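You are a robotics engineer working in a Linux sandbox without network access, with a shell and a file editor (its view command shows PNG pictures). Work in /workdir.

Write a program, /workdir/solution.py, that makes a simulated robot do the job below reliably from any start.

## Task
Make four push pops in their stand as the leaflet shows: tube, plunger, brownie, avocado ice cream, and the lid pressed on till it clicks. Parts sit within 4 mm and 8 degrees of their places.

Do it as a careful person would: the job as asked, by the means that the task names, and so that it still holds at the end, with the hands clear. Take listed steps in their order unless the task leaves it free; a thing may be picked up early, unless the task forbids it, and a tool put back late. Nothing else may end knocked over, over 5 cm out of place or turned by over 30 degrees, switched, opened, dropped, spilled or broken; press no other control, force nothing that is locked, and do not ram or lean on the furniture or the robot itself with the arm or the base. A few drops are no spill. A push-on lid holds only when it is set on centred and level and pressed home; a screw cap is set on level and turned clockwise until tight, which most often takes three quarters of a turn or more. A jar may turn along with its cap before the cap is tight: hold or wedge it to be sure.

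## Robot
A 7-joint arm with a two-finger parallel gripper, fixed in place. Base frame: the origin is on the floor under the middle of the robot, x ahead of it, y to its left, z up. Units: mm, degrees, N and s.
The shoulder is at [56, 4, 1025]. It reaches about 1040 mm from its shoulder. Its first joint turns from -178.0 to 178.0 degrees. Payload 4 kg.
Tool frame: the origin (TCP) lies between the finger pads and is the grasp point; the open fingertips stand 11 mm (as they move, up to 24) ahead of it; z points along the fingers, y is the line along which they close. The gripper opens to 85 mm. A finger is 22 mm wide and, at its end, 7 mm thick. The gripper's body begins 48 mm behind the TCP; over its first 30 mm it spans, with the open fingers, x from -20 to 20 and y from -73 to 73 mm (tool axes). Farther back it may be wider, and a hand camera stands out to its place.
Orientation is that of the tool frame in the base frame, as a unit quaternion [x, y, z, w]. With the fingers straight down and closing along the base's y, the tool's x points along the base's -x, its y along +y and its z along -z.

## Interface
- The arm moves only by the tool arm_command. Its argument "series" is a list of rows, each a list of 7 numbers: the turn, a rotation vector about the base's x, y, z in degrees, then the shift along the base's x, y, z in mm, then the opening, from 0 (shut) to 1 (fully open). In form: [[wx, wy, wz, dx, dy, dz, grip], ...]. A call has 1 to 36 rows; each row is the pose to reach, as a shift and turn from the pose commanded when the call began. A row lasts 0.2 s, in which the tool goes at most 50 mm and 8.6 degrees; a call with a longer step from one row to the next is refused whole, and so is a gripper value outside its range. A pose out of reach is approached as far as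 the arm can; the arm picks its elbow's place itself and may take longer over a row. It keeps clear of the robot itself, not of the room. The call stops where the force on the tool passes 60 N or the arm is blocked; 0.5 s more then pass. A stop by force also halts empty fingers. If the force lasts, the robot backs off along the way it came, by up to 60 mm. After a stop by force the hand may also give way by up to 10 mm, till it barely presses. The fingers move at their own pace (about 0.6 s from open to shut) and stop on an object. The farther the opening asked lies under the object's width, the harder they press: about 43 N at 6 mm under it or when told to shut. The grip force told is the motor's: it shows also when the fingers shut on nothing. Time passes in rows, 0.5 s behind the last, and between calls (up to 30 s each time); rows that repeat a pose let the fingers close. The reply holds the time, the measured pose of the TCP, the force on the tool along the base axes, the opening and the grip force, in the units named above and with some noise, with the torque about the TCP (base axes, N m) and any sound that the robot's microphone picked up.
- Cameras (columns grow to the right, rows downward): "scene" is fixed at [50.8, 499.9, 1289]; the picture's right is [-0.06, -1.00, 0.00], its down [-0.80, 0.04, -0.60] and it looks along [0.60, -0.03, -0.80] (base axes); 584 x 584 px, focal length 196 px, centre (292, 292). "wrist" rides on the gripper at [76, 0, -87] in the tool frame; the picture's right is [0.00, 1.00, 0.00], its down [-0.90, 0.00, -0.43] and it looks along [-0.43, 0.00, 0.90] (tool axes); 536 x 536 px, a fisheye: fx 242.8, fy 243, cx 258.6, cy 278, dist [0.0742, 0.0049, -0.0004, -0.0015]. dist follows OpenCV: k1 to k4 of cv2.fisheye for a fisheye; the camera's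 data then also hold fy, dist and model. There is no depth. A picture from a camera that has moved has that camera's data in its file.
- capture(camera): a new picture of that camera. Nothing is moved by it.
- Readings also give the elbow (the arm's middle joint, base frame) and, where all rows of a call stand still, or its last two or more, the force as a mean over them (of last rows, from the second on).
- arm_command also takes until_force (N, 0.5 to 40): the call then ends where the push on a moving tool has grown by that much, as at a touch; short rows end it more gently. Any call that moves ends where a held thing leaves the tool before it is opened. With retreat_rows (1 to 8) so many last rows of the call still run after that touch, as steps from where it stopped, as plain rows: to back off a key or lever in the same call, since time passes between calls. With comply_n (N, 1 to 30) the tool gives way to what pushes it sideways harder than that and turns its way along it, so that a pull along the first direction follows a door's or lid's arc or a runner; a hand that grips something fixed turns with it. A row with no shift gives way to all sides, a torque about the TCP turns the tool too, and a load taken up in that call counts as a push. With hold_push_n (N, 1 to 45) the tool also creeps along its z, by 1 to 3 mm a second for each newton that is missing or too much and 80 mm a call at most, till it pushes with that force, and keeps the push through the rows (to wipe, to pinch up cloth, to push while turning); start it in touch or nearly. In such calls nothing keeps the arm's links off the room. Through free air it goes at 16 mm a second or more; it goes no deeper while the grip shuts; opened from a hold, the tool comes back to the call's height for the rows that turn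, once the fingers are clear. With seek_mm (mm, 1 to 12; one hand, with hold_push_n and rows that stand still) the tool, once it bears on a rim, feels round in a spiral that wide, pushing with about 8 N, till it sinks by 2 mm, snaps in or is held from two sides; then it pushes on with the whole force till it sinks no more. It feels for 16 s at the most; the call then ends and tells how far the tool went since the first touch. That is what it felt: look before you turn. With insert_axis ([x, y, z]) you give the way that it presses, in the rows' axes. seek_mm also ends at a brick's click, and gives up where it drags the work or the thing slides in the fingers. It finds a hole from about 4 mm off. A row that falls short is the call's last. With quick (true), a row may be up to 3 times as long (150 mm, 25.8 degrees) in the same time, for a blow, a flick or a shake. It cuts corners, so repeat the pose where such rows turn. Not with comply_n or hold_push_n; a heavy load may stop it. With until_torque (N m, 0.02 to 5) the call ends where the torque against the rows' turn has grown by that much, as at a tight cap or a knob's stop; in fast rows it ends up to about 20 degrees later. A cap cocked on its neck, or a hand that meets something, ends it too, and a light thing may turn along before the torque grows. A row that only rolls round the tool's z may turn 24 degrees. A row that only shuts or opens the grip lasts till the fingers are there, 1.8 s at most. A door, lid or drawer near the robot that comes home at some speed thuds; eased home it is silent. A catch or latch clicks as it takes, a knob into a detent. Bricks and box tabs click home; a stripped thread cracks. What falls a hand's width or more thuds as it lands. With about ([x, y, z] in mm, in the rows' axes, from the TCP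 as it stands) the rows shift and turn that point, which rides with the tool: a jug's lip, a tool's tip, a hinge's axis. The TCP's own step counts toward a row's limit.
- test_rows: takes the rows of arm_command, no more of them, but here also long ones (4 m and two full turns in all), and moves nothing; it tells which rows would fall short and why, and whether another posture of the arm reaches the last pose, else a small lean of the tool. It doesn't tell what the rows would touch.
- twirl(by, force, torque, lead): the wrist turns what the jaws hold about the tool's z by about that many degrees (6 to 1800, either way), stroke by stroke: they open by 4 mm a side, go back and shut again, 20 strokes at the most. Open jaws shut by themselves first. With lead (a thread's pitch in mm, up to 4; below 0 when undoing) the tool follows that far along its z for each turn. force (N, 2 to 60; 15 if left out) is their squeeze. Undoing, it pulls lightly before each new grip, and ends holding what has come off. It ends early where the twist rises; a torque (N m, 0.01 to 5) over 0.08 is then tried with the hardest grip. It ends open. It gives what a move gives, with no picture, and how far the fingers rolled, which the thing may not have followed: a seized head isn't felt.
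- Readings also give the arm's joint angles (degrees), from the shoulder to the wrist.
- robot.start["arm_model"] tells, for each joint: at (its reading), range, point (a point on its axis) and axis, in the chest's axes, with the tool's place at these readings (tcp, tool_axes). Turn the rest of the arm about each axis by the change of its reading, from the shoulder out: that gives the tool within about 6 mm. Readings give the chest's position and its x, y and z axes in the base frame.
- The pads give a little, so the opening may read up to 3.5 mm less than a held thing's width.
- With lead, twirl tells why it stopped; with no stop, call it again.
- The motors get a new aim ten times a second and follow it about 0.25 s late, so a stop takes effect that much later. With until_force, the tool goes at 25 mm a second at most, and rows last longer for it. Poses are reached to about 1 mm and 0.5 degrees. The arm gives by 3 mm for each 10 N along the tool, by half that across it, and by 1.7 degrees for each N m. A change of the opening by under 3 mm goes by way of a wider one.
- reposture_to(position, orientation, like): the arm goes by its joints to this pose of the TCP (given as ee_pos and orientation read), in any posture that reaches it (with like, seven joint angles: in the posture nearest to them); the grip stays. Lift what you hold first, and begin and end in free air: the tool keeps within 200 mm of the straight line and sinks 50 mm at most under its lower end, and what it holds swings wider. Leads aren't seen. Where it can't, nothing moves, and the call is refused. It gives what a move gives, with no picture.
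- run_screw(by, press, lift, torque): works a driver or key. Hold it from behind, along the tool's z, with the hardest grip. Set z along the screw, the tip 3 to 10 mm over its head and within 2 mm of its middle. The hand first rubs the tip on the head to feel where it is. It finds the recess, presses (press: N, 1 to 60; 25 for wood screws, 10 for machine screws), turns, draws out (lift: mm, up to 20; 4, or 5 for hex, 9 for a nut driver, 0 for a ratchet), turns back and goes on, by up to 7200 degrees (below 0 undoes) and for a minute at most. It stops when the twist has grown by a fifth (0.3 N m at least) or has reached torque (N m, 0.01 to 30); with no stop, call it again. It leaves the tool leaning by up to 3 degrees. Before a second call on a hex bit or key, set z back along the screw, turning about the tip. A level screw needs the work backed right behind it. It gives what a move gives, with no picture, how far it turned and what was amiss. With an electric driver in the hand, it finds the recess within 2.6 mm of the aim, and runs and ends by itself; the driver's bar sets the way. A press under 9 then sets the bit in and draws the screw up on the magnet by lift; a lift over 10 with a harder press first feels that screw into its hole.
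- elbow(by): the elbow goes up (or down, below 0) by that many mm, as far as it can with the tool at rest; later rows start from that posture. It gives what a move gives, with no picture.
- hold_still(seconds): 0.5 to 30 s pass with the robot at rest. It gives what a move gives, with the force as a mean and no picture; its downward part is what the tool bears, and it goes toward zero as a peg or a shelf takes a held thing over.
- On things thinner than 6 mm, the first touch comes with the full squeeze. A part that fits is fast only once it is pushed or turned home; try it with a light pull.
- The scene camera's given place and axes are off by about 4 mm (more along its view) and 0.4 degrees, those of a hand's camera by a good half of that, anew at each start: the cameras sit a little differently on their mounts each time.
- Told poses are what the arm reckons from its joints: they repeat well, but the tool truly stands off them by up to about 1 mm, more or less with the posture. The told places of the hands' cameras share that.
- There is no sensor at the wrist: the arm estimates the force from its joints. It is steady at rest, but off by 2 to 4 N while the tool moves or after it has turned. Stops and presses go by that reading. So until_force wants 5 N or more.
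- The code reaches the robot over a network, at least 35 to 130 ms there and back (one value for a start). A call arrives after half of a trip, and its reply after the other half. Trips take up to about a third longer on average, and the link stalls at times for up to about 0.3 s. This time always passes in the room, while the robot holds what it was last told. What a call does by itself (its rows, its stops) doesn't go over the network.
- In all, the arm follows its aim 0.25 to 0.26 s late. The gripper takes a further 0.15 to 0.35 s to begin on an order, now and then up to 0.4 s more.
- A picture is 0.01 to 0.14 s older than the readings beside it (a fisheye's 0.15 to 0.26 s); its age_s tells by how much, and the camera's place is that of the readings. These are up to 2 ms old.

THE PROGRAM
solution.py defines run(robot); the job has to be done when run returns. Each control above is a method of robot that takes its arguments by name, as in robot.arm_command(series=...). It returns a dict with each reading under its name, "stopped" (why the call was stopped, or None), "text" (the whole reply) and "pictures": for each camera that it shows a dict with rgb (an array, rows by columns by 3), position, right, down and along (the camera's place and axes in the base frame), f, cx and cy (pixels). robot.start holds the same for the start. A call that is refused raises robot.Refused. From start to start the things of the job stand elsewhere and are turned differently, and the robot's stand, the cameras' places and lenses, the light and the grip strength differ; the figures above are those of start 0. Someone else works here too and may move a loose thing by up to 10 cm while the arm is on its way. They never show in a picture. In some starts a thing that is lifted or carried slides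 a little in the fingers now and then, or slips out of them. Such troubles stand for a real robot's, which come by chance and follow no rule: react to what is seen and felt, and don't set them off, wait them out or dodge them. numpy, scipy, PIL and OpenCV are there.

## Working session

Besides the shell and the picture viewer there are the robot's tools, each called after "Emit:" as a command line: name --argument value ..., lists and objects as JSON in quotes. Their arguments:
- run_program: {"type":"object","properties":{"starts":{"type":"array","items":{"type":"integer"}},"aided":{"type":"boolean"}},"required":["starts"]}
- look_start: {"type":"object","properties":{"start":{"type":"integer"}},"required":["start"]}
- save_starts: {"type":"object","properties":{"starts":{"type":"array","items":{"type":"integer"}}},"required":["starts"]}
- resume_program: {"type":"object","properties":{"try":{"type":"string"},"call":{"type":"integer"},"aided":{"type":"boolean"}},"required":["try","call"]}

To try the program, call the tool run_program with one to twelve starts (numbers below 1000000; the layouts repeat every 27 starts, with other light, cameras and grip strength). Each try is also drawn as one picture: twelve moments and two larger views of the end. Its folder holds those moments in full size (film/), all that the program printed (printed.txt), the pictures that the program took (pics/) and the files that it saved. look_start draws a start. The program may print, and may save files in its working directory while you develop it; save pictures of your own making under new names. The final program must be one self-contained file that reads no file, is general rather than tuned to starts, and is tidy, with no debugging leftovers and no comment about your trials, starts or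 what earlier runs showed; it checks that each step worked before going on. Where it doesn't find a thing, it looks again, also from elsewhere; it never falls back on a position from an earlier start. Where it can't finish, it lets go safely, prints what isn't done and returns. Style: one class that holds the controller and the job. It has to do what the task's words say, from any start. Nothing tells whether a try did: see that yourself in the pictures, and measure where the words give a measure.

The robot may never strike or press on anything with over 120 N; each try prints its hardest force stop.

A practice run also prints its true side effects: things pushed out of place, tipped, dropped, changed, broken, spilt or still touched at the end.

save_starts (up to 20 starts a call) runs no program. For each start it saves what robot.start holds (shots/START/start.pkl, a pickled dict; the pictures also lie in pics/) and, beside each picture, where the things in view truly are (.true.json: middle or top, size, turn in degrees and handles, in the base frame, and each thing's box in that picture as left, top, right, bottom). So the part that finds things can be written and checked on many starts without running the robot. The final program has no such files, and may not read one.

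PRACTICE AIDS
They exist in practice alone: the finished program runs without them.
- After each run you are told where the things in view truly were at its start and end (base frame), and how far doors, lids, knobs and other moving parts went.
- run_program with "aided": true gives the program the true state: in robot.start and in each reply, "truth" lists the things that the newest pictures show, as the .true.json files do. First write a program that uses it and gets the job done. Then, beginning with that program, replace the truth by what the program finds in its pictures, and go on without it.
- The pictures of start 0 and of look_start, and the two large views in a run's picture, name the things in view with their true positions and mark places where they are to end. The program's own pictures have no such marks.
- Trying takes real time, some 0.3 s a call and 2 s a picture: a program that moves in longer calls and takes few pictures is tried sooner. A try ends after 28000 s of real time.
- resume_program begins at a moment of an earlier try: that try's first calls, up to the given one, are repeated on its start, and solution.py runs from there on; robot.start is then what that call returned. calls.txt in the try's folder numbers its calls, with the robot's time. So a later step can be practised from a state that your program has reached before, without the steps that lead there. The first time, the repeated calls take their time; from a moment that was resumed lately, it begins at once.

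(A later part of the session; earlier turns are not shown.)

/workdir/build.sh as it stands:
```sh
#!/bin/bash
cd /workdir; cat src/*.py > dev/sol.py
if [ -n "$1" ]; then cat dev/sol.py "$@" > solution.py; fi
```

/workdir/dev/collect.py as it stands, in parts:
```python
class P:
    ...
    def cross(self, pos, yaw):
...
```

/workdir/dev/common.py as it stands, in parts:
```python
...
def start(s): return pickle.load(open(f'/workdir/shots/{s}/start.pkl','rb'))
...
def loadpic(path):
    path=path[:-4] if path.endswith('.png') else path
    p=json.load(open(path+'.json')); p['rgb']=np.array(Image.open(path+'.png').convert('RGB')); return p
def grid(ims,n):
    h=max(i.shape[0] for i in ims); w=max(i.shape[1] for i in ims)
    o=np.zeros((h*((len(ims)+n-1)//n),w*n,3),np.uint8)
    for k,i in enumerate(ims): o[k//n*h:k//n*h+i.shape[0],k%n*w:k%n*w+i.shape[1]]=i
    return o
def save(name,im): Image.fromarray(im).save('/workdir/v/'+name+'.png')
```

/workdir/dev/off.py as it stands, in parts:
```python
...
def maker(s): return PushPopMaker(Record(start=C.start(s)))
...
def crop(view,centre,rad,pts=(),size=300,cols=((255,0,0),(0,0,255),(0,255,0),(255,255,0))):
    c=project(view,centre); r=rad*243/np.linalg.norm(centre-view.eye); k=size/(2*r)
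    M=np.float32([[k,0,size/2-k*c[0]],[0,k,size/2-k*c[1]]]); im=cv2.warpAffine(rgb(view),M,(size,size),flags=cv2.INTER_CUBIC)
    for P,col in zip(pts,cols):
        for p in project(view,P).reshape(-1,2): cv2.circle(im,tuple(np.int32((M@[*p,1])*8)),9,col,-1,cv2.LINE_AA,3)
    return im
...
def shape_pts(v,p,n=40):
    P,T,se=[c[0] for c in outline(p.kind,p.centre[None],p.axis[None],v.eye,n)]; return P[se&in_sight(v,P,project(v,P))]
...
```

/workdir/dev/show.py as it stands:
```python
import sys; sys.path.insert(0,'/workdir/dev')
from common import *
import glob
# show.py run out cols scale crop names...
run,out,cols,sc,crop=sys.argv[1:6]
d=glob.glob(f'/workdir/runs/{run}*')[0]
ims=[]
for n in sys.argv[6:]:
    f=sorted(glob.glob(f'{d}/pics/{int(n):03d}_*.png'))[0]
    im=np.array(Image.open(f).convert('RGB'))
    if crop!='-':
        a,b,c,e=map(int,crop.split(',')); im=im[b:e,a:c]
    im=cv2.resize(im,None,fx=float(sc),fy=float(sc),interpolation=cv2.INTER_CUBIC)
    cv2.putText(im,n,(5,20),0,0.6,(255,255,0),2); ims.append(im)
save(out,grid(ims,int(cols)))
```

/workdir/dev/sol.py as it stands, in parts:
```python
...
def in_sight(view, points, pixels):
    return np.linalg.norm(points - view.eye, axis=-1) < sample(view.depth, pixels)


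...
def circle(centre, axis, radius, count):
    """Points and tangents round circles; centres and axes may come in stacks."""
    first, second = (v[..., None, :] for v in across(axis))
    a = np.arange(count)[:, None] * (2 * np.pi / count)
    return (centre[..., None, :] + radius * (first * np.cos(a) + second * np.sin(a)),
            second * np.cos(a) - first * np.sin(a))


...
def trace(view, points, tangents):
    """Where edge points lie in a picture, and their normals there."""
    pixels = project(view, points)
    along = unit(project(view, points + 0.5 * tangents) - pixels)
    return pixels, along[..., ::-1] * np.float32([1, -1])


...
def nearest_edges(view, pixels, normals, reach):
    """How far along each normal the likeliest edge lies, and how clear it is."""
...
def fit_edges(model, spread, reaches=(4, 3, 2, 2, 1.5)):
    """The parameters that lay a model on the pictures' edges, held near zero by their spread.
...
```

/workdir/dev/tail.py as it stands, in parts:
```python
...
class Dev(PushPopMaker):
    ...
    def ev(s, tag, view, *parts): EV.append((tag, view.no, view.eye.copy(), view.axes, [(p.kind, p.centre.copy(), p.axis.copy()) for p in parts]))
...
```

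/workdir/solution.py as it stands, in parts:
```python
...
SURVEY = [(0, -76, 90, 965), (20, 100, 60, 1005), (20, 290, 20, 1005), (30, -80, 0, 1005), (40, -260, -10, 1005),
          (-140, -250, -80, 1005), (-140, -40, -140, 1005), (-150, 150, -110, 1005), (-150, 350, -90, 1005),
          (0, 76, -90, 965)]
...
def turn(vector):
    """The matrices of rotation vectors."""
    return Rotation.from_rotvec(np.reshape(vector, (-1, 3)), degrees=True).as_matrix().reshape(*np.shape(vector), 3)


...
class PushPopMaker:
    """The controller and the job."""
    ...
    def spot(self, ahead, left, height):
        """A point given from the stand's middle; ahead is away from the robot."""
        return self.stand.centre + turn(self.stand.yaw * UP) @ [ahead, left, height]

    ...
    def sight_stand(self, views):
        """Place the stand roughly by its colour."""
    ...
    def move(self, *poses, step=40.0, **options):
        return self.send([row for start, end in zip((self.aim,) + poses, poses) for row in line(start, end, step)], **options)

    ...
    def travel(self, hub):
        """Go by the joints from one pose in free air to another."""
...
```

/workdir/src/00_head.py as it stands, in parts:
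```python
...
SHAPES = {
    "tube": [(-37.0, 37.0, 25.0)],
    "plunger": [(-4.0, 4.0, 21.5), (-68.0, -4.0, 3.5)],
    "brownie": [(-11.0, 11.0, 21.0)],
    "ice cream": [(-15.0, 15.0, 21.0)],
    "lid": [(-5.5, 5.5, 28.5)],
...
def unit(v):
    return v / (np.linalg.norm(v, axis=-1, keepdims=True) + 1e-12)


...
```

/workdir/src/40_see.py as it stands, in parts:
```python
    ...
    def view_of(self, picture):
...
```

```bash
cd /workdir && cat > dev/ev.py <<'EOF'
# ev.py run out tag cols rad nos...   : crops with the overlays of logged events
import sys; sys.path.insert(0,'/workdir/dev')
from off import *
run,out,tag,cols,rad=sys.argv[1:6]; d=glob.glob(f'/workdir/runs/{run}')[0]
EV=pickle.load(open(d+'/ev.pkl','rb')); m=maker(0); ims=[]
nos=[int(a) for a in sys.argv[6:]]
for t,no,eye,axes,parts in EV:
    if t!=tag or (nos and no not in nos): continue
    v=m.view_of(loadpic(glob.glob(f'{d}/pics/{no:03d}_*.png')[0])); v.eye,v.axes=eye,axes; v.depth[:]=3000
    P=[Record(kind=k,centre=c,axis=a) for k,c,a in parts]
    im=crop(v,P[0].centre,float(rad),[shape_pts(v,p) for p in P]); cv2.putText(im,str(no),(5,20),0,.6,(255,255,0),2); ims.append(im)
save(out,grid(ims,int(cols)))
EOF
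export OMP_NUM_THREADS=1 OPENBLAS_NUM_THREADS=1; python dev/ev.py 009_start0 a held 4 45 310 337 364 391 418 445 472 499 183 156 526 48; ls runs/009_start0/pics | head -5
```

```text
000_scene.json
000_scene.png
000_wrist.json
000_wrist.png
004_wrist.jsonTraceback (most recent call last):
  File "/workdir/dev/ev.py", line 9, in <module>
    v=m.view_of(loadpic(glob.glob(f'{d}/pics/{no:03d}_*.png')[0])); v.eye,v.axes=eye,axes; v.depth[:]=3000
                        ~~~~~~~~~~~~~~~~~~~~~~~~~~~~~~~~~~~~~^^^
IndexError: list index out of range
```

View /workdir/v/a.png

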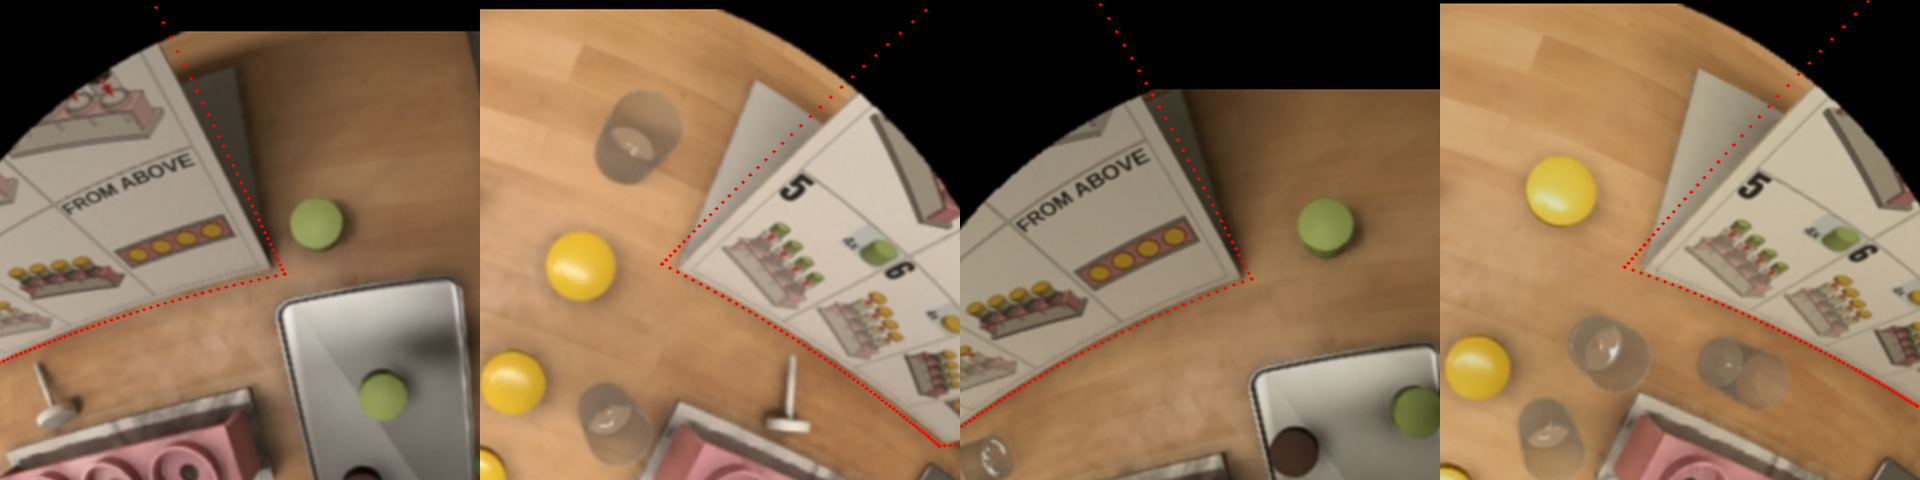

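```bash
cd /workdir && ls runs/009_start0/pics | grep png | tr '\n' ' ' | cut -c1-1200; echo; head -8 runs/009_start0/calls.txt; ls runs/009_start0 | head -40 | tr '\n' ' '
```

```text
000_scene.png 000_wrist.png 004_wrist.png 008_wrist.png 012_wrist.png 015_wrist.png 019_wrist.png 022_wrist.png 026_wrist.png 030_wrist.png 033_wrist.png 037_wrist.png 040_wrist.png 044_wrist.png 047_wrist.png 058_wrist.png 069_wrist.png 072_wrist.png 076_wrist.png 079_wrist.png 090_wrist.png 100_wrist.png 103_wrist.png 107_wrist.png 110_wrist.png 120_wrist.png 130_wrist.png 134_wrist.png 138_wrist.png 141_wrist.png 151_wrist.png 162_wrist.png 165_wrist.png 168_wrist.png 171_wrist.png 182_wrist.png 192_wrist.png 195_wrist.png 199_wrist.png 202_wrist.png 212_wrist.png 221_wrist.png 225_wrist.png 228_wrist.png 231_wrist.png 241_wrist.png 250_wrist.png 254_wrist.png 258_wrist.png 261_wrist.png 270_wrist.png 280_wrist.png 283_wrist.png 293_wrist.png 303_wrist.png 306_wrist.png 310_wrist.png 313_wrist.png 323_wrist.png 326_wrist.png 330_wrist.png 333_wrist.png 336_wrist.png 339_wrist.png 349_wrist.png 358_wrist.png 361_wrist.png 365_wrist.png 368_wrist.png 377_wrist.png 387_wrist.png 390_wrist.png 393_wrist.png 396_wrist.png 406_wrist.png 415_wrist.png 418_wrist.png 421_wrist.png 424_wrist.png 434_wrist.png 443_wrist.png 446_wrist.png 449_wrist.png 453_wrist.png 462_wrist.png 471_wrist.

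1 9.2 s reposture_to
2 10.3 s hold_still
3 10.4 s capture
4 16.2 s reposture_to
5 17.3 s hold_still
6 17.4 s capture
7 20.5 s reposture_to
8 21.6 s hold_still
calls.txt ev.pkl film film.png log.txt pics printed.txt solution.py state033.pkl state060.pkl state087.pkl state114.pkl state141.pkl state168.pkl state195.pkl state222.pkl state242.pkl state270.pkl state295.pkl state322.pkl state349.pkl state376.pkl state403.pkl state430.pkl state457.pkl state484.pkl state511.pkl state538.pkl state565.pkl state592.pkl 
```

```bash
cd /workdir && cat >> dev/common.py <<'EOF'
import glob,os
def callpic(d,no):
    "picture file of the capture with this call number"
    caps=[int(l.split()[0]) for l in open(d+'/calls.txt') if l.strip().endswith('capture')]
    fs=sorted((f for f in glob.glob(d+'/pics/*.png') if not os.path.basename(f).startswith('000')),key=lambda f:int(os.path.basename(f).split('_')[0]))
    return fs[len(fs)-len(caps)+caps.index(no)]
EOF
sed -i "s#loadpic(glob.glob(f'{d}/pics/{no:03d}_\*.png')\[0\])#loadpic(C.callpic(d,no))#" dev/ev.py
sed -i "s#f=sorted(glob.glob(f'{d}/pics/{int(n):03d}_\*.png'))\[0\]#f=callpic(d,int(n))#" dev/show.py
export OMP_NUM_THREADS=1 OPENBLAS_NUM_THREADS=1; python dev/ev.py 009_start0 a held 4 45 310 337 364 391 418 445 472 499 183 156 526 48
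```

```text
(no output)
```

View /workdir/v/a.png

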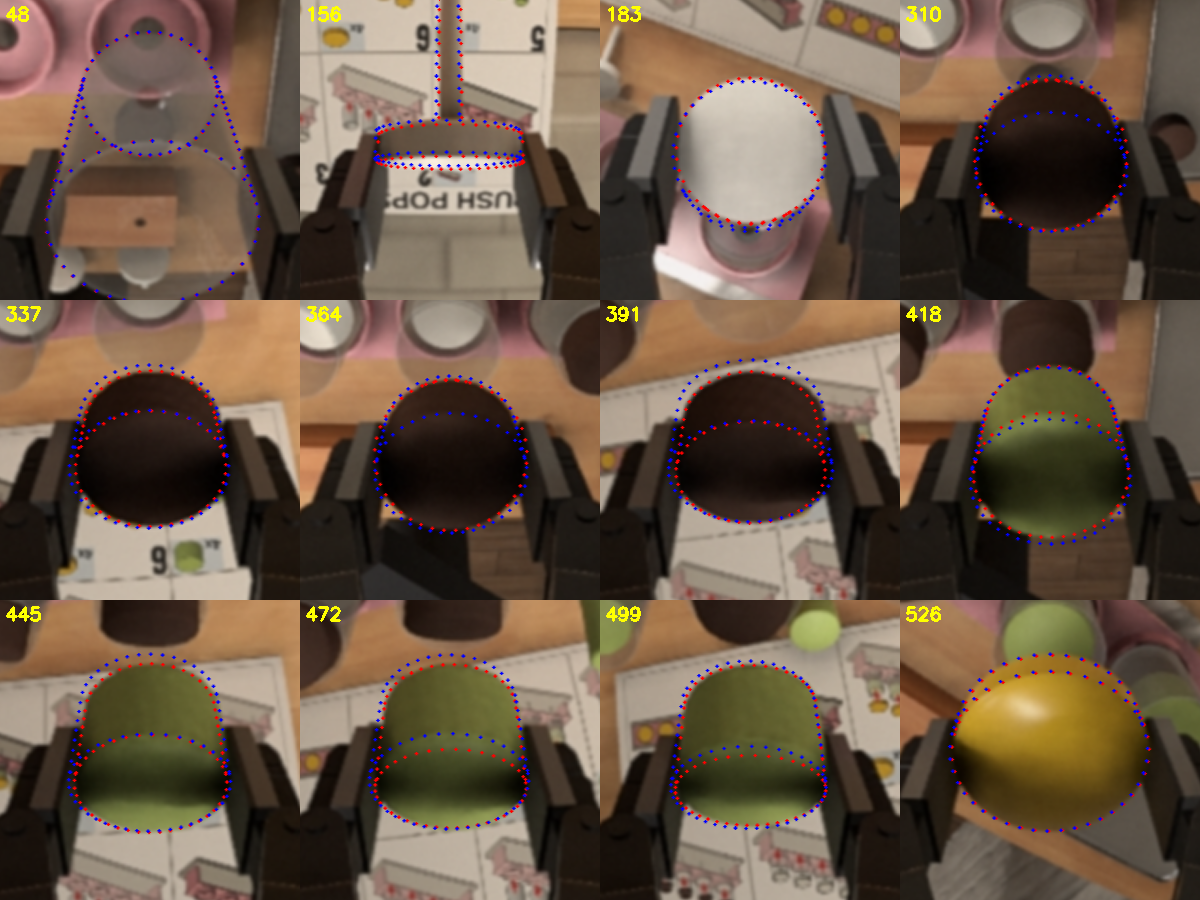

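```bash
cd /workdir && cut -c1-200 runs/009_start5/log.txt | grep -v 'shift #' | sed 's/the force on the tool changed.*got"\]/FORCE/' | grep -v "^  seat" | awk '/true/{gsub(/\(. tube., /,"T");gsub(/\(.unger., /,"P");gsub(/\(.round., /,"R")} {print}' | head -100
```

```text
STOCK #33 11 missing [0, 0, 0, 0, 0] min score 0.61
PLAN #33 tube tube [ 94.1  88.  777. ] -> 0 cost 0.0 lean -0.0 w 50+14 tilt 0 7s
  pick #44 True corr [-0.3 -0.1  0. ] w 49.2
  held #48 [-0.  -0.2 -0.2] lean 0.5 [0.76, 0.58, 1.3] err [-0.5 -0.4 -0.1]
    true [T[0.8, 0.2, 855.0], 0)]
PLAN #60 tube tube [-12.3 231.  777. ] -> 2 cost 0.0 lean -0.0 w 50+14 tilt 0 4s
  pick #71 True corr [ 0.1 -0.5 -0. ] w 49.6
  held #75 [-0.1 -0.2 -0.7] lean 0.4 [0.78, 0.57, 1.65] err [ 0.3 -0.2  0.4]
    true [T[1.4, -0.2, 855.0], 0)]
PLAN #87 tube tube [-190.6  203.6  777. ] -> 1 cost 0.0 lean -0.0 w 50+14 tilt 0 2s
  pick #98 True corr [-0.  -0.3  0. ] w 49.6
  held #102 [0.4 0.2 0.1] lean 0.2 [0.77, 0.46, 1.47] err [0.3 0.  0.1]
    true [T[1.6, -0.5, 855.0], 0)]
PLAN #114 tube tube [194.2 264.3 777. ] -> 3 cost 0.4 lean -20.0 w 50+14 tilt 20 1s
  pick #125 True corr [-0.   0.1  0. ] w 50.0
  held #129 [-0.5  0.5 -0.3] lean 0.1 [0.77, 0.49, 1.53] err [ 0.  -0.5 -0.1]
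    true [T[1.2, -0.9, 855.0], 0)]
PLAN #141 plunger plunger [-157.7   50.7  811.9] -> 0 cost 0.0 lean -0.0 w 43+14 tilt 1 4s
  pick #152 True corr [-0.1  0.1 -0. ] w 42.4
  held #156 [ 0.1 -0.1  0.4] lean -0.1 [0.71, 0.66, 0.43] err [-0.2 -0.1  0.3]
    true [P[1.8, 0.2, 797.0], 0), T[0.8, 0.2, 855.0], 0)]
PLAN #168 plunger plunger [-155.8  123.6  812.2] -> 1 cost 0.0 lean -0.0 w 43+14 tilt 1 3s
  pick #179 True corr [ 0.2 -0.3 -0. ] w 42.4
  held #183 [-0.4 -0.3  0.3] lean -0.2 [0.71, 0.68, 0.41] err [ 0.1 -0.2  0.2]
    true [T[1.6, -0.5, 855.0], 0), P[-3.4, 6.5, 858.0], 18)]
PLAN #195 plunger plunger [-186.2   10.8  796.4] -> 2 cost 0.4 lean 15.0 w 43+14 tilt 20 2s
  pick #206 True corr [0.8 0.4 0. ] w 42.4
  held #210 [-1.1 -0.  -0.2] lean 0.1 [0.76, 0.69, 0.7] err [-0.4 -0.2  0.1]
    true [T[1.4, -0.2, 855.0], 0), P[0.4, -0.2, 797.0], 0)]
PLAN #222 plunger plunger [-83.4 126.1 761.1] -> [-90.  210.  763.1] cost 1.8 lean -122.7 w 8+14 tilt 14 20s
  pick #233 True corr [ 0.1 -0.1 -0. ] w 10.0
  held #237 [0.9 0.2 0.4] lean 0.0 [0.56, 0.35, 0.52] err [0.1 0.1 0.4]
PLAN #242 plunger plunger [-90.  210.  761.6] -> 3 cost 1.2 lean -20.0 w 43+14 tilt 55 1s
  pick #254 True corr [-1.5 -0.3  0. ] w 41.6
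  held #258 [0.7 0.5 0.2] lean 0.1 [0.73, 0.47, 0.69] err [-0.5 -0.1  0.1]
    true [T[1.2, -0.9, 855.0], 0), P[1.2, -0.9, 797.0], 0)]
PLAN #270 brownie brownie [-226.7 -289.1  751. ] -> 0 cost 0.0 lean -0.0 w 42+14 tilt 0 2s
  pick #281 True corr [-0.2  0.5 -0.1] w 42.0
  held #285 [ 1.1 -0.1  1.5] lean 24.4 [0.69, 0.79, 0.77] err [-0.  -0.5  0.3]
    true [P[1.8, 0.2, 797.0], 0), R[0.8, -0.8, 892.0], 24), T[0.8, 0.2, 855.0], 0)]
PLAN #297 brownie brownie [-102.  -254.4  755. ] -> 1 cost 0.0 lean -0.0 w 42+14 tilt 0 2s
  pick #308 True corr [ 0.3  0.  -0.1] w 41.6
  held #312 [ 1.1 -0.   1.7] lean 23.6 [0.76, 0.79, 0.88] err [0.2 0.1 0.5]
  #314 arm_command ["stopped in row 9: FORCE z 927.2 F [-1.3, 0.9, 0.3] w
    true [T[1.6, -0.5, 855.0], 0), P[-3.4, 7.5, 858.0], 18), R[3.6, -4.5, 903.0], 18)]
PLAN #324 brownie brownie [ 145.2 -368.2  751. ] -> 2 cost 0.7 lean 25.0 w 42+14 tilt 25 1s
  pick #335 True corr [-0.1 -0.8 -0. ] w 42.0
  held #339 [-0.4 -0.2  1.5] lean 0.1 [0.78, 0.76, 0.86] err [-0.3  0.1 -0.2]
    true [T[1.4, -0.2, 855.0], 0), P[0.4, -0.2, 797.0], 0), R[0.4, -1.2, 844.0], 0)]
PLAN #351 brownie brownie [ 202.1 -273.1  751. ] -> 3 cost 2.4 lean 35.0 w 42+7 tilt 35 0s
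  pick #362 True corr [ 0.2 -0.4 -0.1] w 42.0
  held #366 [-0.8  0.1  3.2] lean -7.8 [0.74, 0.8, 0.93] err [-0.4  0.1 -0.9]
    true [T[1.2, -0.9, 855.0], 0), R[1.2, -0.9, 891.0], 22), P[1.2, -0.9, 797.0], 0)]
PLAN #378 ice cream ice cream [   9.  -255.3  759. ] -> 0 cost 0.0 lean -0.0 w 42+14 tilt 0 3s
  pick #389 True corr [-0.4 -0.1 -0.1] w 42.0
  held #393 [-0.9 -0.1  3.1] lean 1.4 [0.68, 0.64, 0.93] err [ 0.2 -0.1 -0.1]
  #395 arm_command ["stopped in row 9: FORCE z 923.9 F [0.2, -2.3, 0.4] w
    true [P[0.8, -0.8, 797.0], 0), R[-0.2, -2.8, 896.0], 29), R[0.8, -0.8, 844.0], 0), T[0.8, -0.8, 855.0], 0)]
PLAN #405 ice cream ice cream [-92.6 -88.4 755. ] -> 1 cost 0.0 lean 0.0 w 42+14 tilt 0 3s
  pick #416 True corr [-0.2  0.1 -0.1] w 42.0
  held #420 [-1.  -0.   1.5] lean 0.1 [0.65, 0.57, 0.93] err [ 0.1 -0.   0.4]
  #422 arm_command ["stopped in row 4: FORCE z 950.8 F [-0.2, -0.6, 1.6] 
    true [T[1.6, -0.5, 855.0], 0), P[-4.4, 7.5, 858.0], 17), R[3.6, -4.5, 903.0], 17), R[6.6, -8.5, 928.0], 17)]
PLAN #432 ice cream ice cream [  31.3 -389.1  755. ] -> 2 cost 0.3 lean -15.0 w 42+14 tilt 15 1s
  pick #443 True corr [-0.4  0.8 -0.1] w 41.6
  held #447 [-3.8  0.6  4.1] lean -2.5 [0.68, 0.61, 0.92] err [0.4 0.1 0.2]
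  #449 arm_command ["stopped in row 9: FORCE z 927.3 F [-0.1, 0.0, 1.1] w
    true [T[1.4, -0.2, 855.0], 0), P[0.4, -0.2, 797.0], 0), R[0.4, -1.2, 844.0], 0)]
PLAN #459 ice cream ice cream [-184.8 -392.9  755. ] -> 3 cost 0.4 lean -20.0 w 42+14 tilt 20 1s
  pick #470 True corr [-0.8  1.1 -0.1] w 41.2
  held #474 [-3.9  0.5  3.7] lean -3.6 [0.65, 0.68, 0.93] err [-0.1  0.3 -0.2]
  #476 arm_command ["stopped in row 9: FORCE z 927.9 F [0.9, 1.7, 0.3] w 
    true [T[1.2, 0.1, 855.0], 0), R[2.2, 0.1, 844.0], 0), R[3.2, 1.1, 897.0], 33), P[1.2, 0.1, 797.0], 0)]
PLAN #486 lid lid [-12.9 310.8 745.5] -> 2 cost 0.1 lean -0.0 w 57+14 tilt 0 9s
  pick #497 True corr [ 0.  -1.1 -0.1] w 56.8
  held #501 [ 0.7 -0.2  0.1] lean 0.0 [0.76, 0.68, 0.89] err [-0.6 -0.3  0.2]
  #503 arm_command ['heard: snap'] z 903.5 F [0.7, -0.5, 3.8] w 56.8
    true [T[1.4, -0.2, 855.0], 0), P[0.4, -0.2, 797.0], 0), R[0.4, -0.2, 844.0], 0)]
PLAN #513 lid lid [ 71.5 296.8 745.5] -> 0 cost 0.1 lean -0.0 w 57+14 tilt 0 6s
  pick #524 True corr [-0.2 -0.8 -0.1] w 56.0
  held #528 [ 0.6 -0.1  0.4] lean -0.2 [0.76, 0.73, 0.93] err [ 0.1 -0.2  0.3]
    true [P[0.8, -0.8, 797.0], 0), R[-0.2, 0.2, 870.0], 0), R[-0.2, 0.2, 844.0], 0), T[0.8, -0.8, 855.0], 0)]
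PLAN #540 lid lid [-110.1  298.5  745.5] -> 1 cost 0.2 lean -0.0 w 57+14 tilt 0 5s
  pick #551 True corr [-0.4 -0.8 -0.1] w 56.8
  held #555 [-0.2  0.2 -0.3] lean -0.2 [0.77, 0.69, 0.79] err [ 0.3 -0.   0.1]
    true [T[1.6, -0.5, 855.0], 0), P[-5.4, 6.5, 858.0], 17), R[4.6, -2.5, 903.0], 17), R[13.6, -9.5, 926.0], 17)]
PLAN #567 lid lid [-203.1  304.8  745.5] -> 3 cost 0.3 lean -0.0 w 57+14 tilt 0 2s
  pick #578 True corr [-0.3 -0.7 -0.1] w 55.6
  held #582 [-0.   0.2  0.2] lean -0.1 [0.75, 0.75, 0.79] err [-0.  -0.4  0.3]
  #584 arm_command ["stopped in row 9: FORCE z 913.1 F [-0.4, 1.0, 0.5] w
    true [T[1.2, 0.1, 855.0], 0), R[0.2, -0.9, 844.0], 0), R[0.2, 0.1, 870.0], 0), P[1.2, -0.9, 797.0], 0)]
END [5, 5, 5, 5] calls 594 t 970.1 real 1274
```

```bash
cd /workdir && grep -A1 -h "held #" runs/009_start5/log.txt | grep shift | sed 's/ *shift //' | paste - - - - | column -t -s$'\t'; sed -n '/^PLAN #141/,/^PLAN #195/p' runs/009_start5/log.txt | cut -c1-170; grep "seat #114" runs/009_start5/log.txt; python dev/show.py 009_start5 a 3 2.2 130,100,400,400 183 192 195
```

```text
PLAN #141 plunger plunger [-157.7   50.7  811.9] -> 0 cost 0.0 lean -0.0 w 43+14 tilt 1 4s
  pick #152 True corr [-0.1  0.1 -0. ] w 42.4
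  held #156 [ 0.1 -0.1  0.4] lean -0.1 [0.71, 0.66, 0.43] err [-0.2 -0.1  0.3]
    shift #156 [ 0.5 -0.   0.3] 0.60
    shift #165 [ 0.3 -0.2  0.1] 0.56
    shift #168 [ 0.3 -0.1  0.2] 0.59
  seat #168 plunger 0 OK [[1.0, 0.63, 0.93], [1.0, 0.8, 0.93]] [0.4 0.2 0.1] [0.9 0.3 0. ]
    true [('unger', [1.8, 0.2, 797.0], 0), (' tube', [0.8, 0.2, 855.0], 0)]
PLAN #168 plunger plunger [-155.8  123.6  812.2] -> 1 cost 0.0 lean -0.0 w 43+14 tilt 1 3s
  pick #179 True corr [ 0.2 -0.3 -0. ] w 42.4
  held #183 [-0.4 -0.3  0.3] lean -0.2 [0.71, 0.68, 0.41] err [ 0.1 -0.2  0.2]
    shift #183 [0.4 0.4 0.2] 0.58
    shift #192 [ 0.  -0.2  0.3] 0.49
    shift #195 [ 0.1 -0.1  0.1] 0.53
  seat #195 plunger 1 OK [[1.0, 0.5, 0.93], [1.0, 0.31, 0.93]] [-2.7  0.5  0. ] [ 5.7 -0.2  0. ]
    true [(' tube', [1.6, -0.5, 855.0], 0), ('unger', [-3.4, 6.5, 858.0], 18)]
PLAN #195 plunger plunger [-186.2   10.8  796.4] -> 2 cost 0.4 lean 15.0 w 43+14 tilt 20 2s
  seat #114 tube 1 OK [[1.0, 0.62, 1.03], [1.0, 0.63, 0.67]] [ 0.2 -0.2  0.1]bash: column: command not found
```

View /workdir/v/a.png

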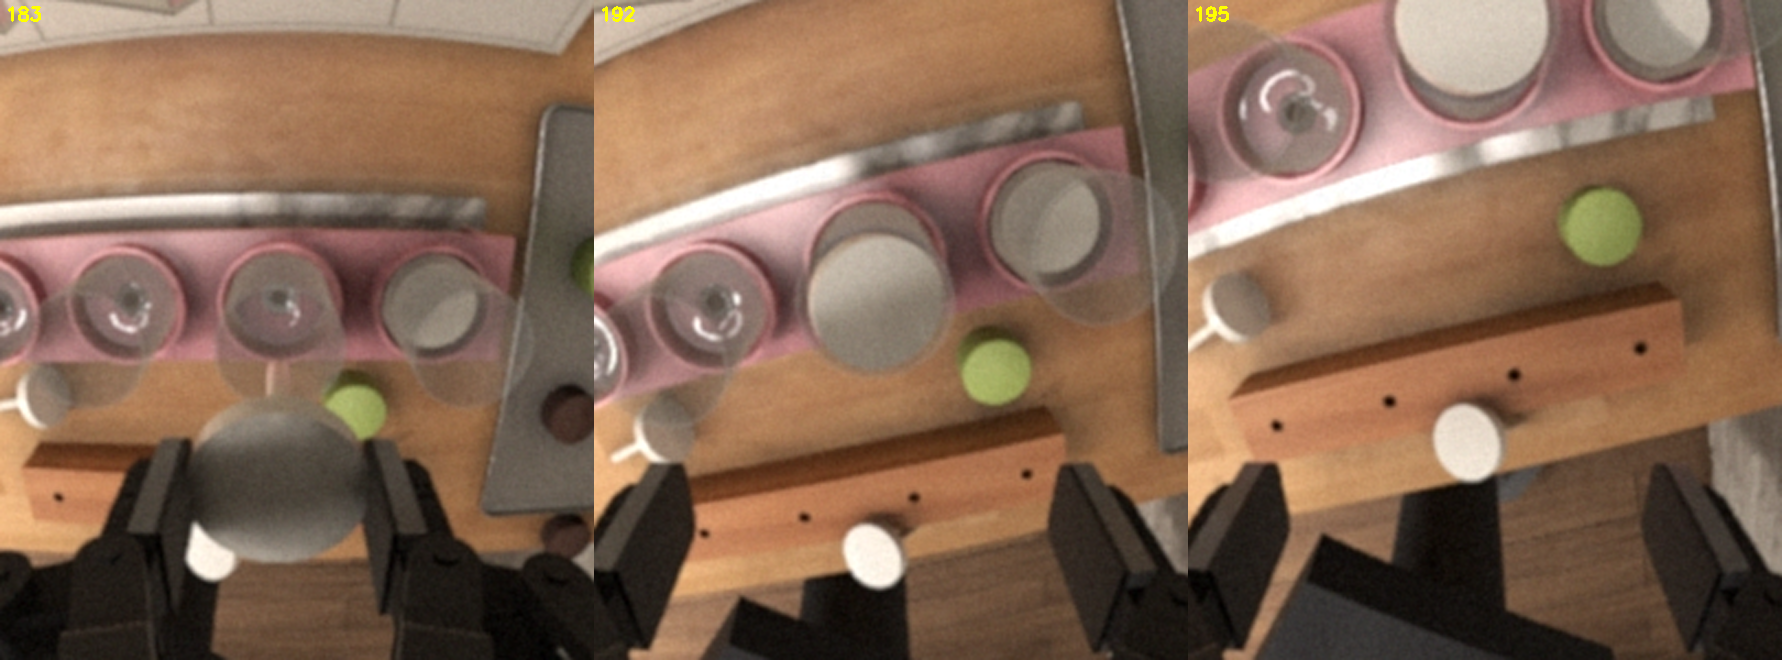

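```bash
cd /workdir && cat > dev/t20.py <<'EOF'
# fit the shape of rounds on in-hand pictures
from off import *
def out2(centre,axis,eye,r,h,rho_t,rho_b,n=80):
    P=[];T=[];S=[]
    for s,rho in((-1,rho_b),(1,rho_t)):
        mid=centre+s*(h-rho)*axis; p,t=circle(mid,axis,r-rho,n); e=unit(p-mid); d=unit(eye-p)
        a=(e*d).sum(-1,keepdims=True); b=(d@(s*axis))[:,None]
        P.append(p+rho*unit(abs(b)*e+abs(a)*s*axis)); T.append(t); S.append((a*b<0)[:,0])
    sw=eye-centre-((eye-centre)@axis)*axis; aw=np.linalg.norm(sw); tw=sw/aw; c=r/aw
    for side in(-1,1):
        o=c*tw+side*np.sqrt(1-c*c)*np.cross(axis,tw); P.append(centre+r*o+np.linspace(-h+4,h-4,8)[:,None]*axis); T.append(np.tile(axis,(8,1))); S.append(np.ones(8,bool))
    return np.concatenate(P),np.concatenate(T),np.concatenate(S)
ims=[]
for kind in('brownie','ice cream'):
    D=[]
    for s in(0,5,10):
        d=f'/workdir/runs/009_start{s}'; m=maker(s); vars(m).update(pickle.load(open(d+'/state060.pkl','rb'))); m.width=42+5
        for t,no,eye,axes,parts in pickle.load(open(d+'/ev.pkl','rb')):
            if t=='held' and parts[0][0]==kind: D.append((m.view_of(loadpic(C.callpic(d,no))),parts[1][1],parts[1][2]))
    h0=SHAPES[kind][0][1]
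    def model(x):
        return [(v,*out2(c+x[4+3*i:7+3*i],a,v.eye,21+x[0],h0+x[1],3+x[2],3+x[3])) for i,(v,c,a) in enumerate(D)]
    x=fit_edges(model,[.5,.1,3,3]+[.5]*(3*len(D)),(4,3,2,2,1.5,1.5))
    print(kind,x[:4]+[21,h0,3,3]); print(np.array([o@v.axes.T for o,(v,c,a) in zip(x[4:].reshape(-1,3),D)]).T)
    for (v,P,T,S),(_,c,a) in list(zip(model(x),D))[::3]:
        px,n=trace(v,P,T); g,cl=nearest_edges(v,px,n,2); ok=S&in_sight(v,P,px); print('rms',np.median(abs(g[ok])).round(2),end=' ')
        ims.append(crop(v,c,32,[P[ok][::2]],400))
save('a',grid(ims,4))
EOF
export OMP_NUM_THREADS=1 OPENBLAS_NUM_THREADS=1; cd dev; python t20.py
```

```text
brownie [nan nan nan nan]
[[nan nan nan nan nan nan nan nan nan nan nan nan]
 [nan nan nan nan nan nan nan nan nan nan nan nan]
 [nan nan nan nan nan nan nan nan nan nan nan nan]]
rms nan rms nan rms nan rms nan ice cream [20.79 15.04  2.29  2.63]
[[ 0.31  0.87  0.81  1.01 -0.16 -0.14  0.99  0.87  0.89  0.71 -0.07 -0.12]
 [-1.04  1.39  1.18 -0.11 -0.85  0.11  0.63  0.82 -0.23 -0.51 -0.37 -0.2 ]
 [-0.12  0.56  0.43 -0.45 -0.51 -0.21  0.31  0.41  0.47  0.   -1.03 -0.07]]
rms 0.21 rms 0.19 rms 0.25 rms 0.21 /workdir/dev/t20.py:11: RuntimeWarning: invalid value encountered in sqrt
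  o=c*tw+side*np.sqrt(1-c*c)*np.cross(axis,tw); P.append(centre+r*o+np.linspace(-h+4,h-4,8)[:,None]*axis); T.append(np.tile(axis,(8,1))); S.append(np.ones(8,bool))
numpy/_core/fromnumeric.py:3860: RuntimeWarning: Mean of empty slice.
  return _methods._mean(a, axis=axis, dtype=dtype,
numpy/_core/_methods.py:144: RuntimeWarning: invalid value encountered in divide
  ret = ret.dtype.type(ret / rcount)
```

View /workdir/v/a.png

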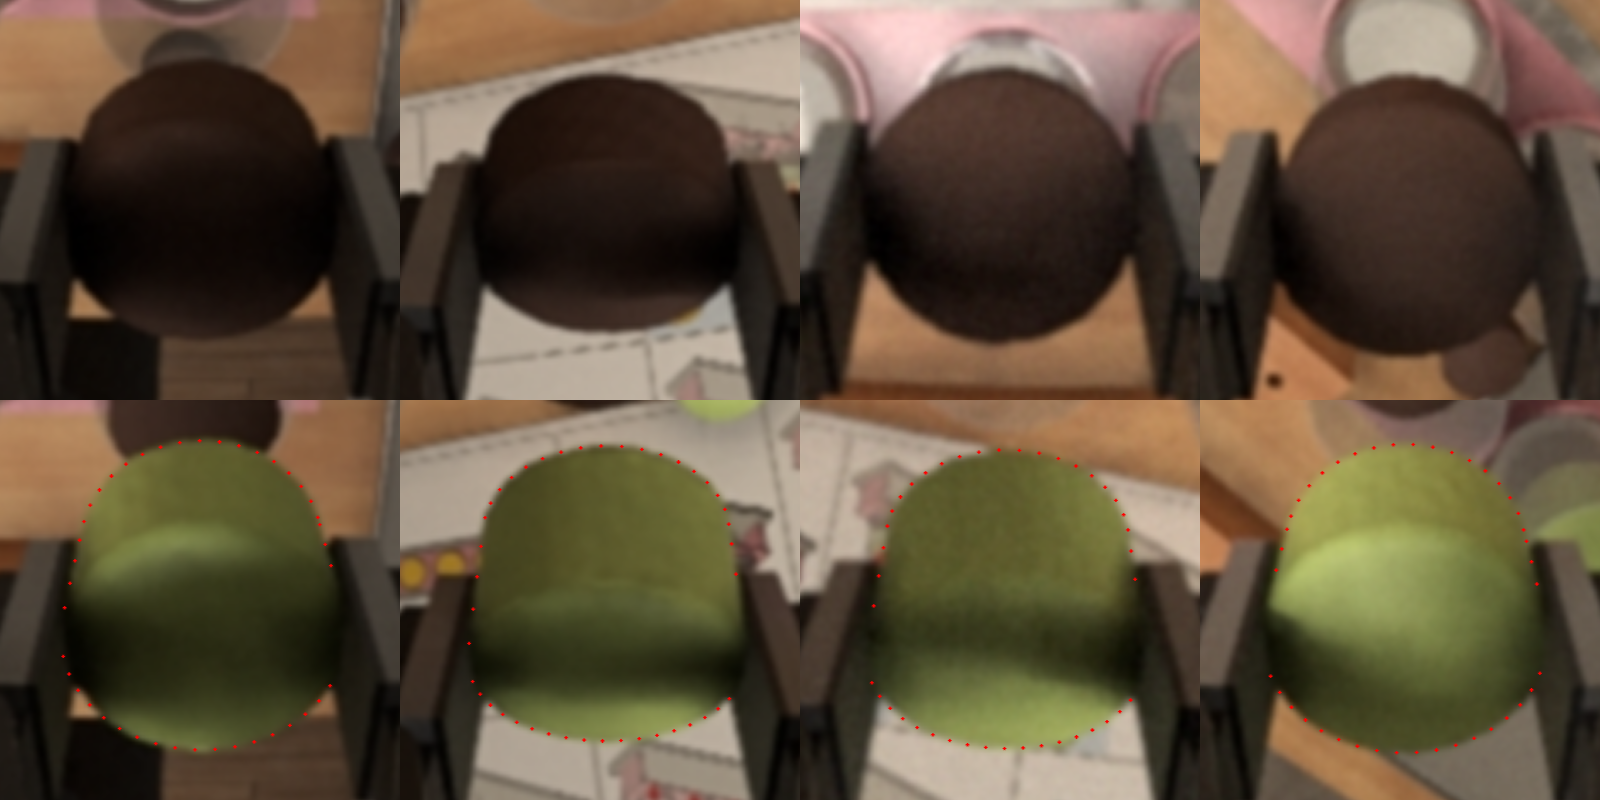

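```bash
cd /workdir/dev && sed -i 's/c=r\/aw$/c=min(r\/aw,.99)/; s/for kind in(.brownie.,.ice cream.):/for kind in("brownie","plunger","lid"):/; s/m.width=42+5/m.width=2*SHAPES[kind][0][2]+2/; s/21+x\[0\]/SHAPES[kind][0][2]+x[0]/; s/\[21,h0,3,3\]/[SHAPES[kind][0][2],h0,3,3]/; s/np.linspace(-h+4,h-4,8)/np.linspace(-h+3,h-3,8)/' t20.py && sed -i "s/if t=='held' and parts\[0\]\[0\]==kind:/if t=='held' and parts[0][0]==kind and parts[0][1][2]>900:/" t20.py && export OMP_NUM_THREADS=1 OPENBLAS_NUM_THREADS=1; python t20.py
```

```text
brownie [20.56 11.02  1.5   2.9 ]
[[-0.07  0.84  0.14  0.98 -0.33 -0.04 -0.01  0.11 -0.37  0.87 -0.14  0.14]
 [ 0.02  0.32 -0.23  1.35 -0.31 -0.33 -0.43 -0.18 -0.67  1.77 -0.08 -0.05]
 [-0.28 -0.02  0.13  0.39  0.03  0.24 -0.18  0.21 -0.2  -0.08  0.01 -0.47]]
rms 0.15 rms 0.25 rms 0.22 rms 0.16 plunger [21.02  4.1  -2.17 -0.3 ]
[[ 0.34  0.43  0.15  0.81 -0.19 -0.51 -0.07  0.56  0.66 -0.03 -0.18 -0.16]
 [ 0.96 -0.51 -0.65  1.39 -0.92 -0.38  0.58 -1.08 -0.08  0.89  0.09  0.38]
 [-0.07  0.54 -0.18 -0.11  0.37  0.35  0.09  0.16  0.12 -0.22 -0.58 -0.52]]
rms 0.27 rms 0.34 rms 0.23 rms 0.21 lid [28.1   5.52 -0.47 -1.86]
[[ 0.56  1.06 -0.19 -0.34 -0.34 -0.2   0.38  0.15  0.03  1.09 -0.27  0.78]
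 [ 0.17  0.35  0.99 -0.35 -0.62 -0.8   0.26 -0.08  0.54  0.42 -0.53  0.19]
 [ 0.04  0.84  0.63 -0.45 -0.2  -0.05 -0.35 -0.04 -0.12 -0.08 -0.27 -0.05]]
rms 0.21 rms 0.35 rms 0.24 rms 0.15 
```

View /workdir/v/a.png

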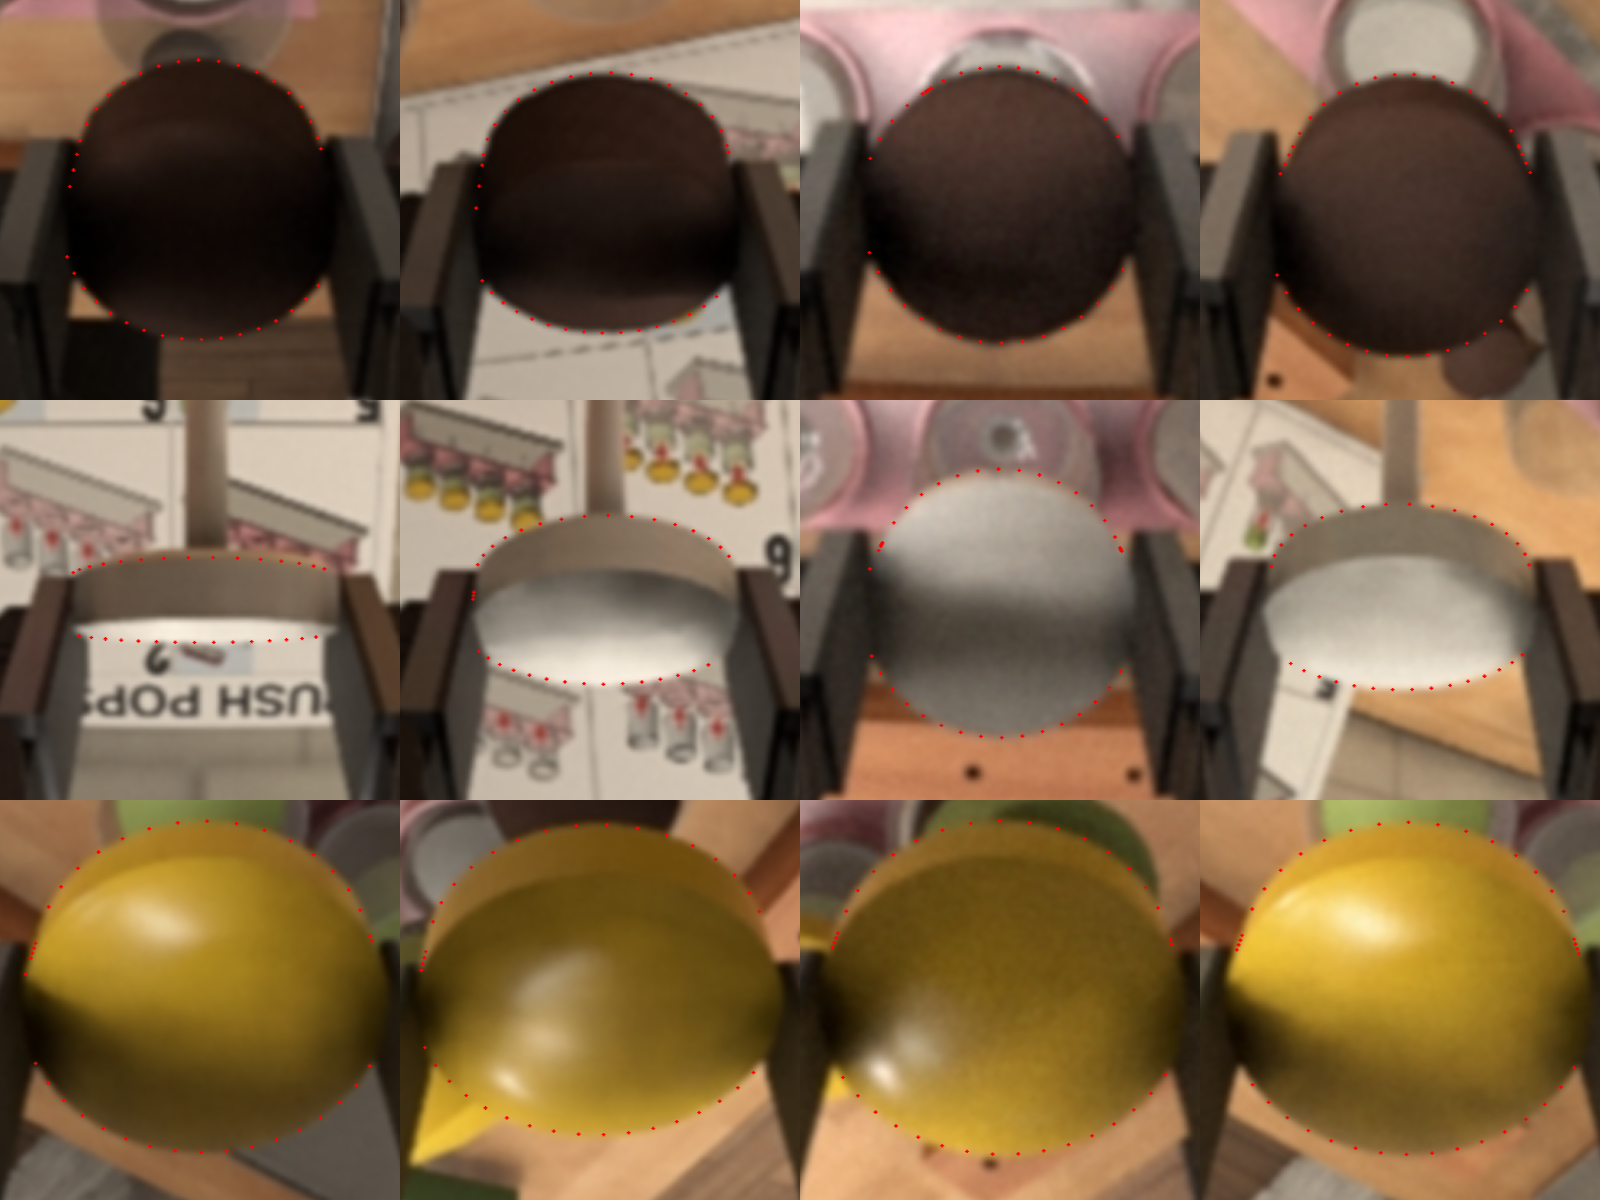

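```bash
cd /workdir/dev && cat ../runs/009_start0/pics/058_wrist.json | tr -d ' \n' | cut -c1-600; echo; cat > t21.py <<'EOF'
from off import *
s=0; d=f'/workdir/runs/009_start{s}'
ims=[]
for t,no,eye,axes,parts in pickle.load(open(d+'/ev.pkl','rb')):
    if t=='held' and parts[0][0] in('brownie','ice cream','lid'):
        p=loadpic(C.callpic(d,no)); print(no,parts[1][0],(parts[1][1]-eye)@axes.T,'right',axes[0])
        if parts[0][0]!='lid': ims.append(cv2.resize(np.clip(p['rgb'][290:400,190:330]*2.0,0,255).astype(np.uint8),None,fx=3,fy=3,interpolation=cv2.INTER_CUBIC))
for im in ims: im[::4,208]=255
save('a',grid(ims,4))
EOF
python t21.py
```

```text
{"position":[546.8,388.8,1053.1],"right":[0.7098,-0.7044,0.0029],"down":[-0.6367,-0.6397,0.4306],"along":[-0.3016,-0.3075,-0.9025],"f":242.8,"cx":258.6,"cy":278.0,"fy":243.0,"dist":[0.0742,0.0049,-0.0004,-0.0015],"model":"fisheye","age_s":0.211}

310 brownie [  1.31  23.03 129.08] right [ 0.71 -0.7   0.  ]
337 brownie [  0.36  21.28 128.74] right [-0.61  0.79 -0.  ]
364 brownie [  1.04  23.22 128.94] right [ 0.71 -0.71  0.01]
391 brownie [  0.35  19.12 129.1 ] right [-0.5   0.87 -0.  ]
418 ice cream [  0.89  22.95 130.16] right [ 0.71 -0.71  0.01]
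445 ice cream [  0.41  18.48 129.56] right [-0.61  0.79  0.  ]
472 ice cream [  0.51  18.54 129.85] right [-0.5   0.86  0.  ]
499 ice cream [  0.22  17.33 129.6 ] right [-0.5   0.87  0.  ]
526 lid [  0.59  23.61 129.15] right [ 0.99 -0.13  0.  ]
553 lid [  0.08  22.97 128.55] right [0.26 0.96 0.  ]
580 lid [  1.53  22.51 128.04] right [-0.5  -0.87  0.  ]
607 lid [  1.62  20.23 129.12] right [-0.26 -0.97  0.  ]
```

View /workdir/v/a.png

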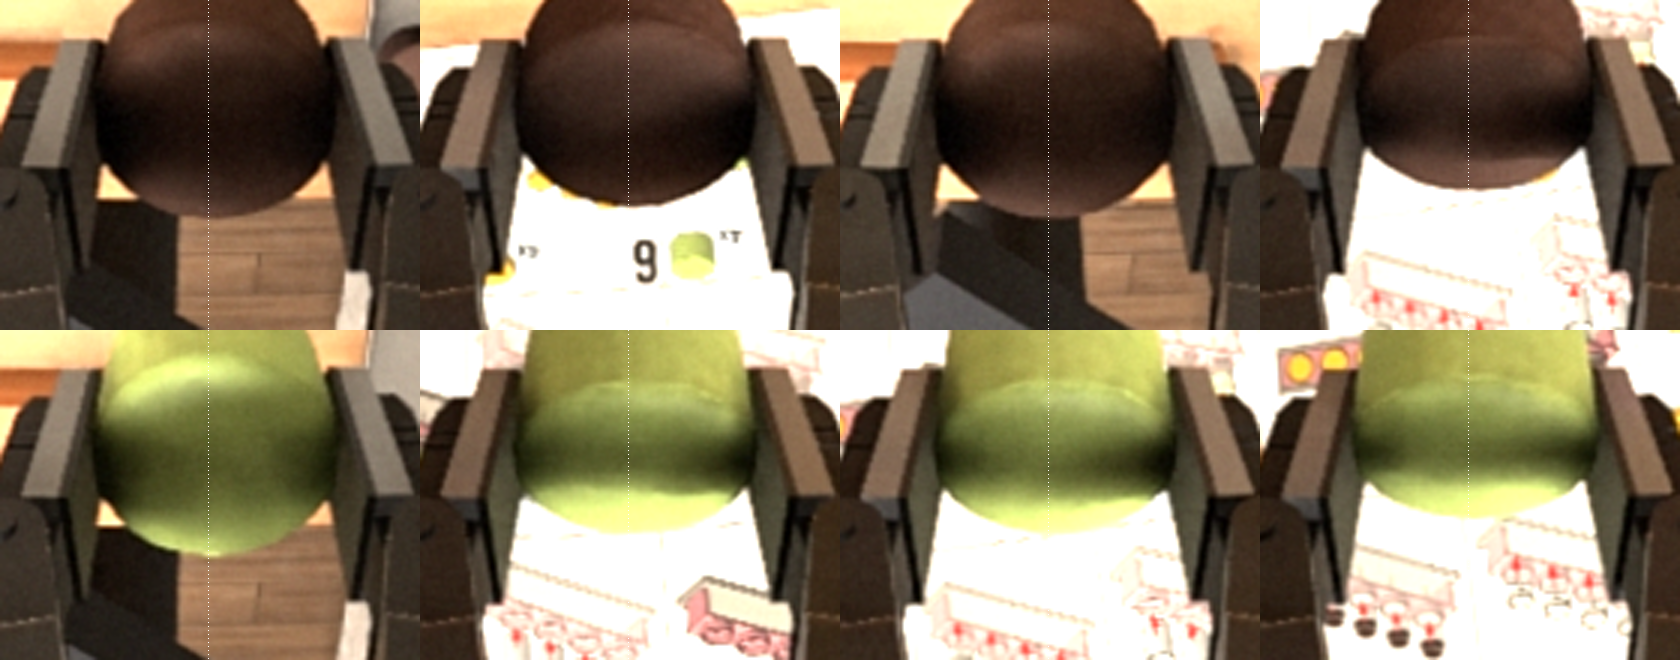

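```bash
cd /workdir && cp solution.py dev/solution_v1.py && cat > dev/exp1.py <<'EOF'

import pickle
def run(robot):
    m = PushPopMaker(robot); D = []
    m.sight_stand([m.view_of(p) for p in robot.start["pictures"].values()])
    for i, (a, l, yaw, h) in enumerate([(-70, 0, 0, 1080)] + SURVEY):
        hub = m.hub(m.spot(a, l, 0), m.stand.yaw + yaw, h); m.travel(hub)
        for lean in ((0, 35, -35) if i in (1, 4, 7) else (0,)):
            m.move((hub[0], hub[1] @ turn(np.array([0., lean, 0]))))
            rs = [robot.hold_still(seconds=0.5) for _ in range(3)]; p = robot.capture(camera='wrist')['pictures']['wrist']
            D.append((m.aim, [(r['ee_pos'], r['orientation'], r['joint angles']) for r in rs], {k: v for k, v in p.items() if k != 'rgb'}))
        m.move(hub)
    pickle.dump(D, open('D.pkl', 'wb'))
EOF
./build.sh dev/exp1.py
```

```text
(no output)
```

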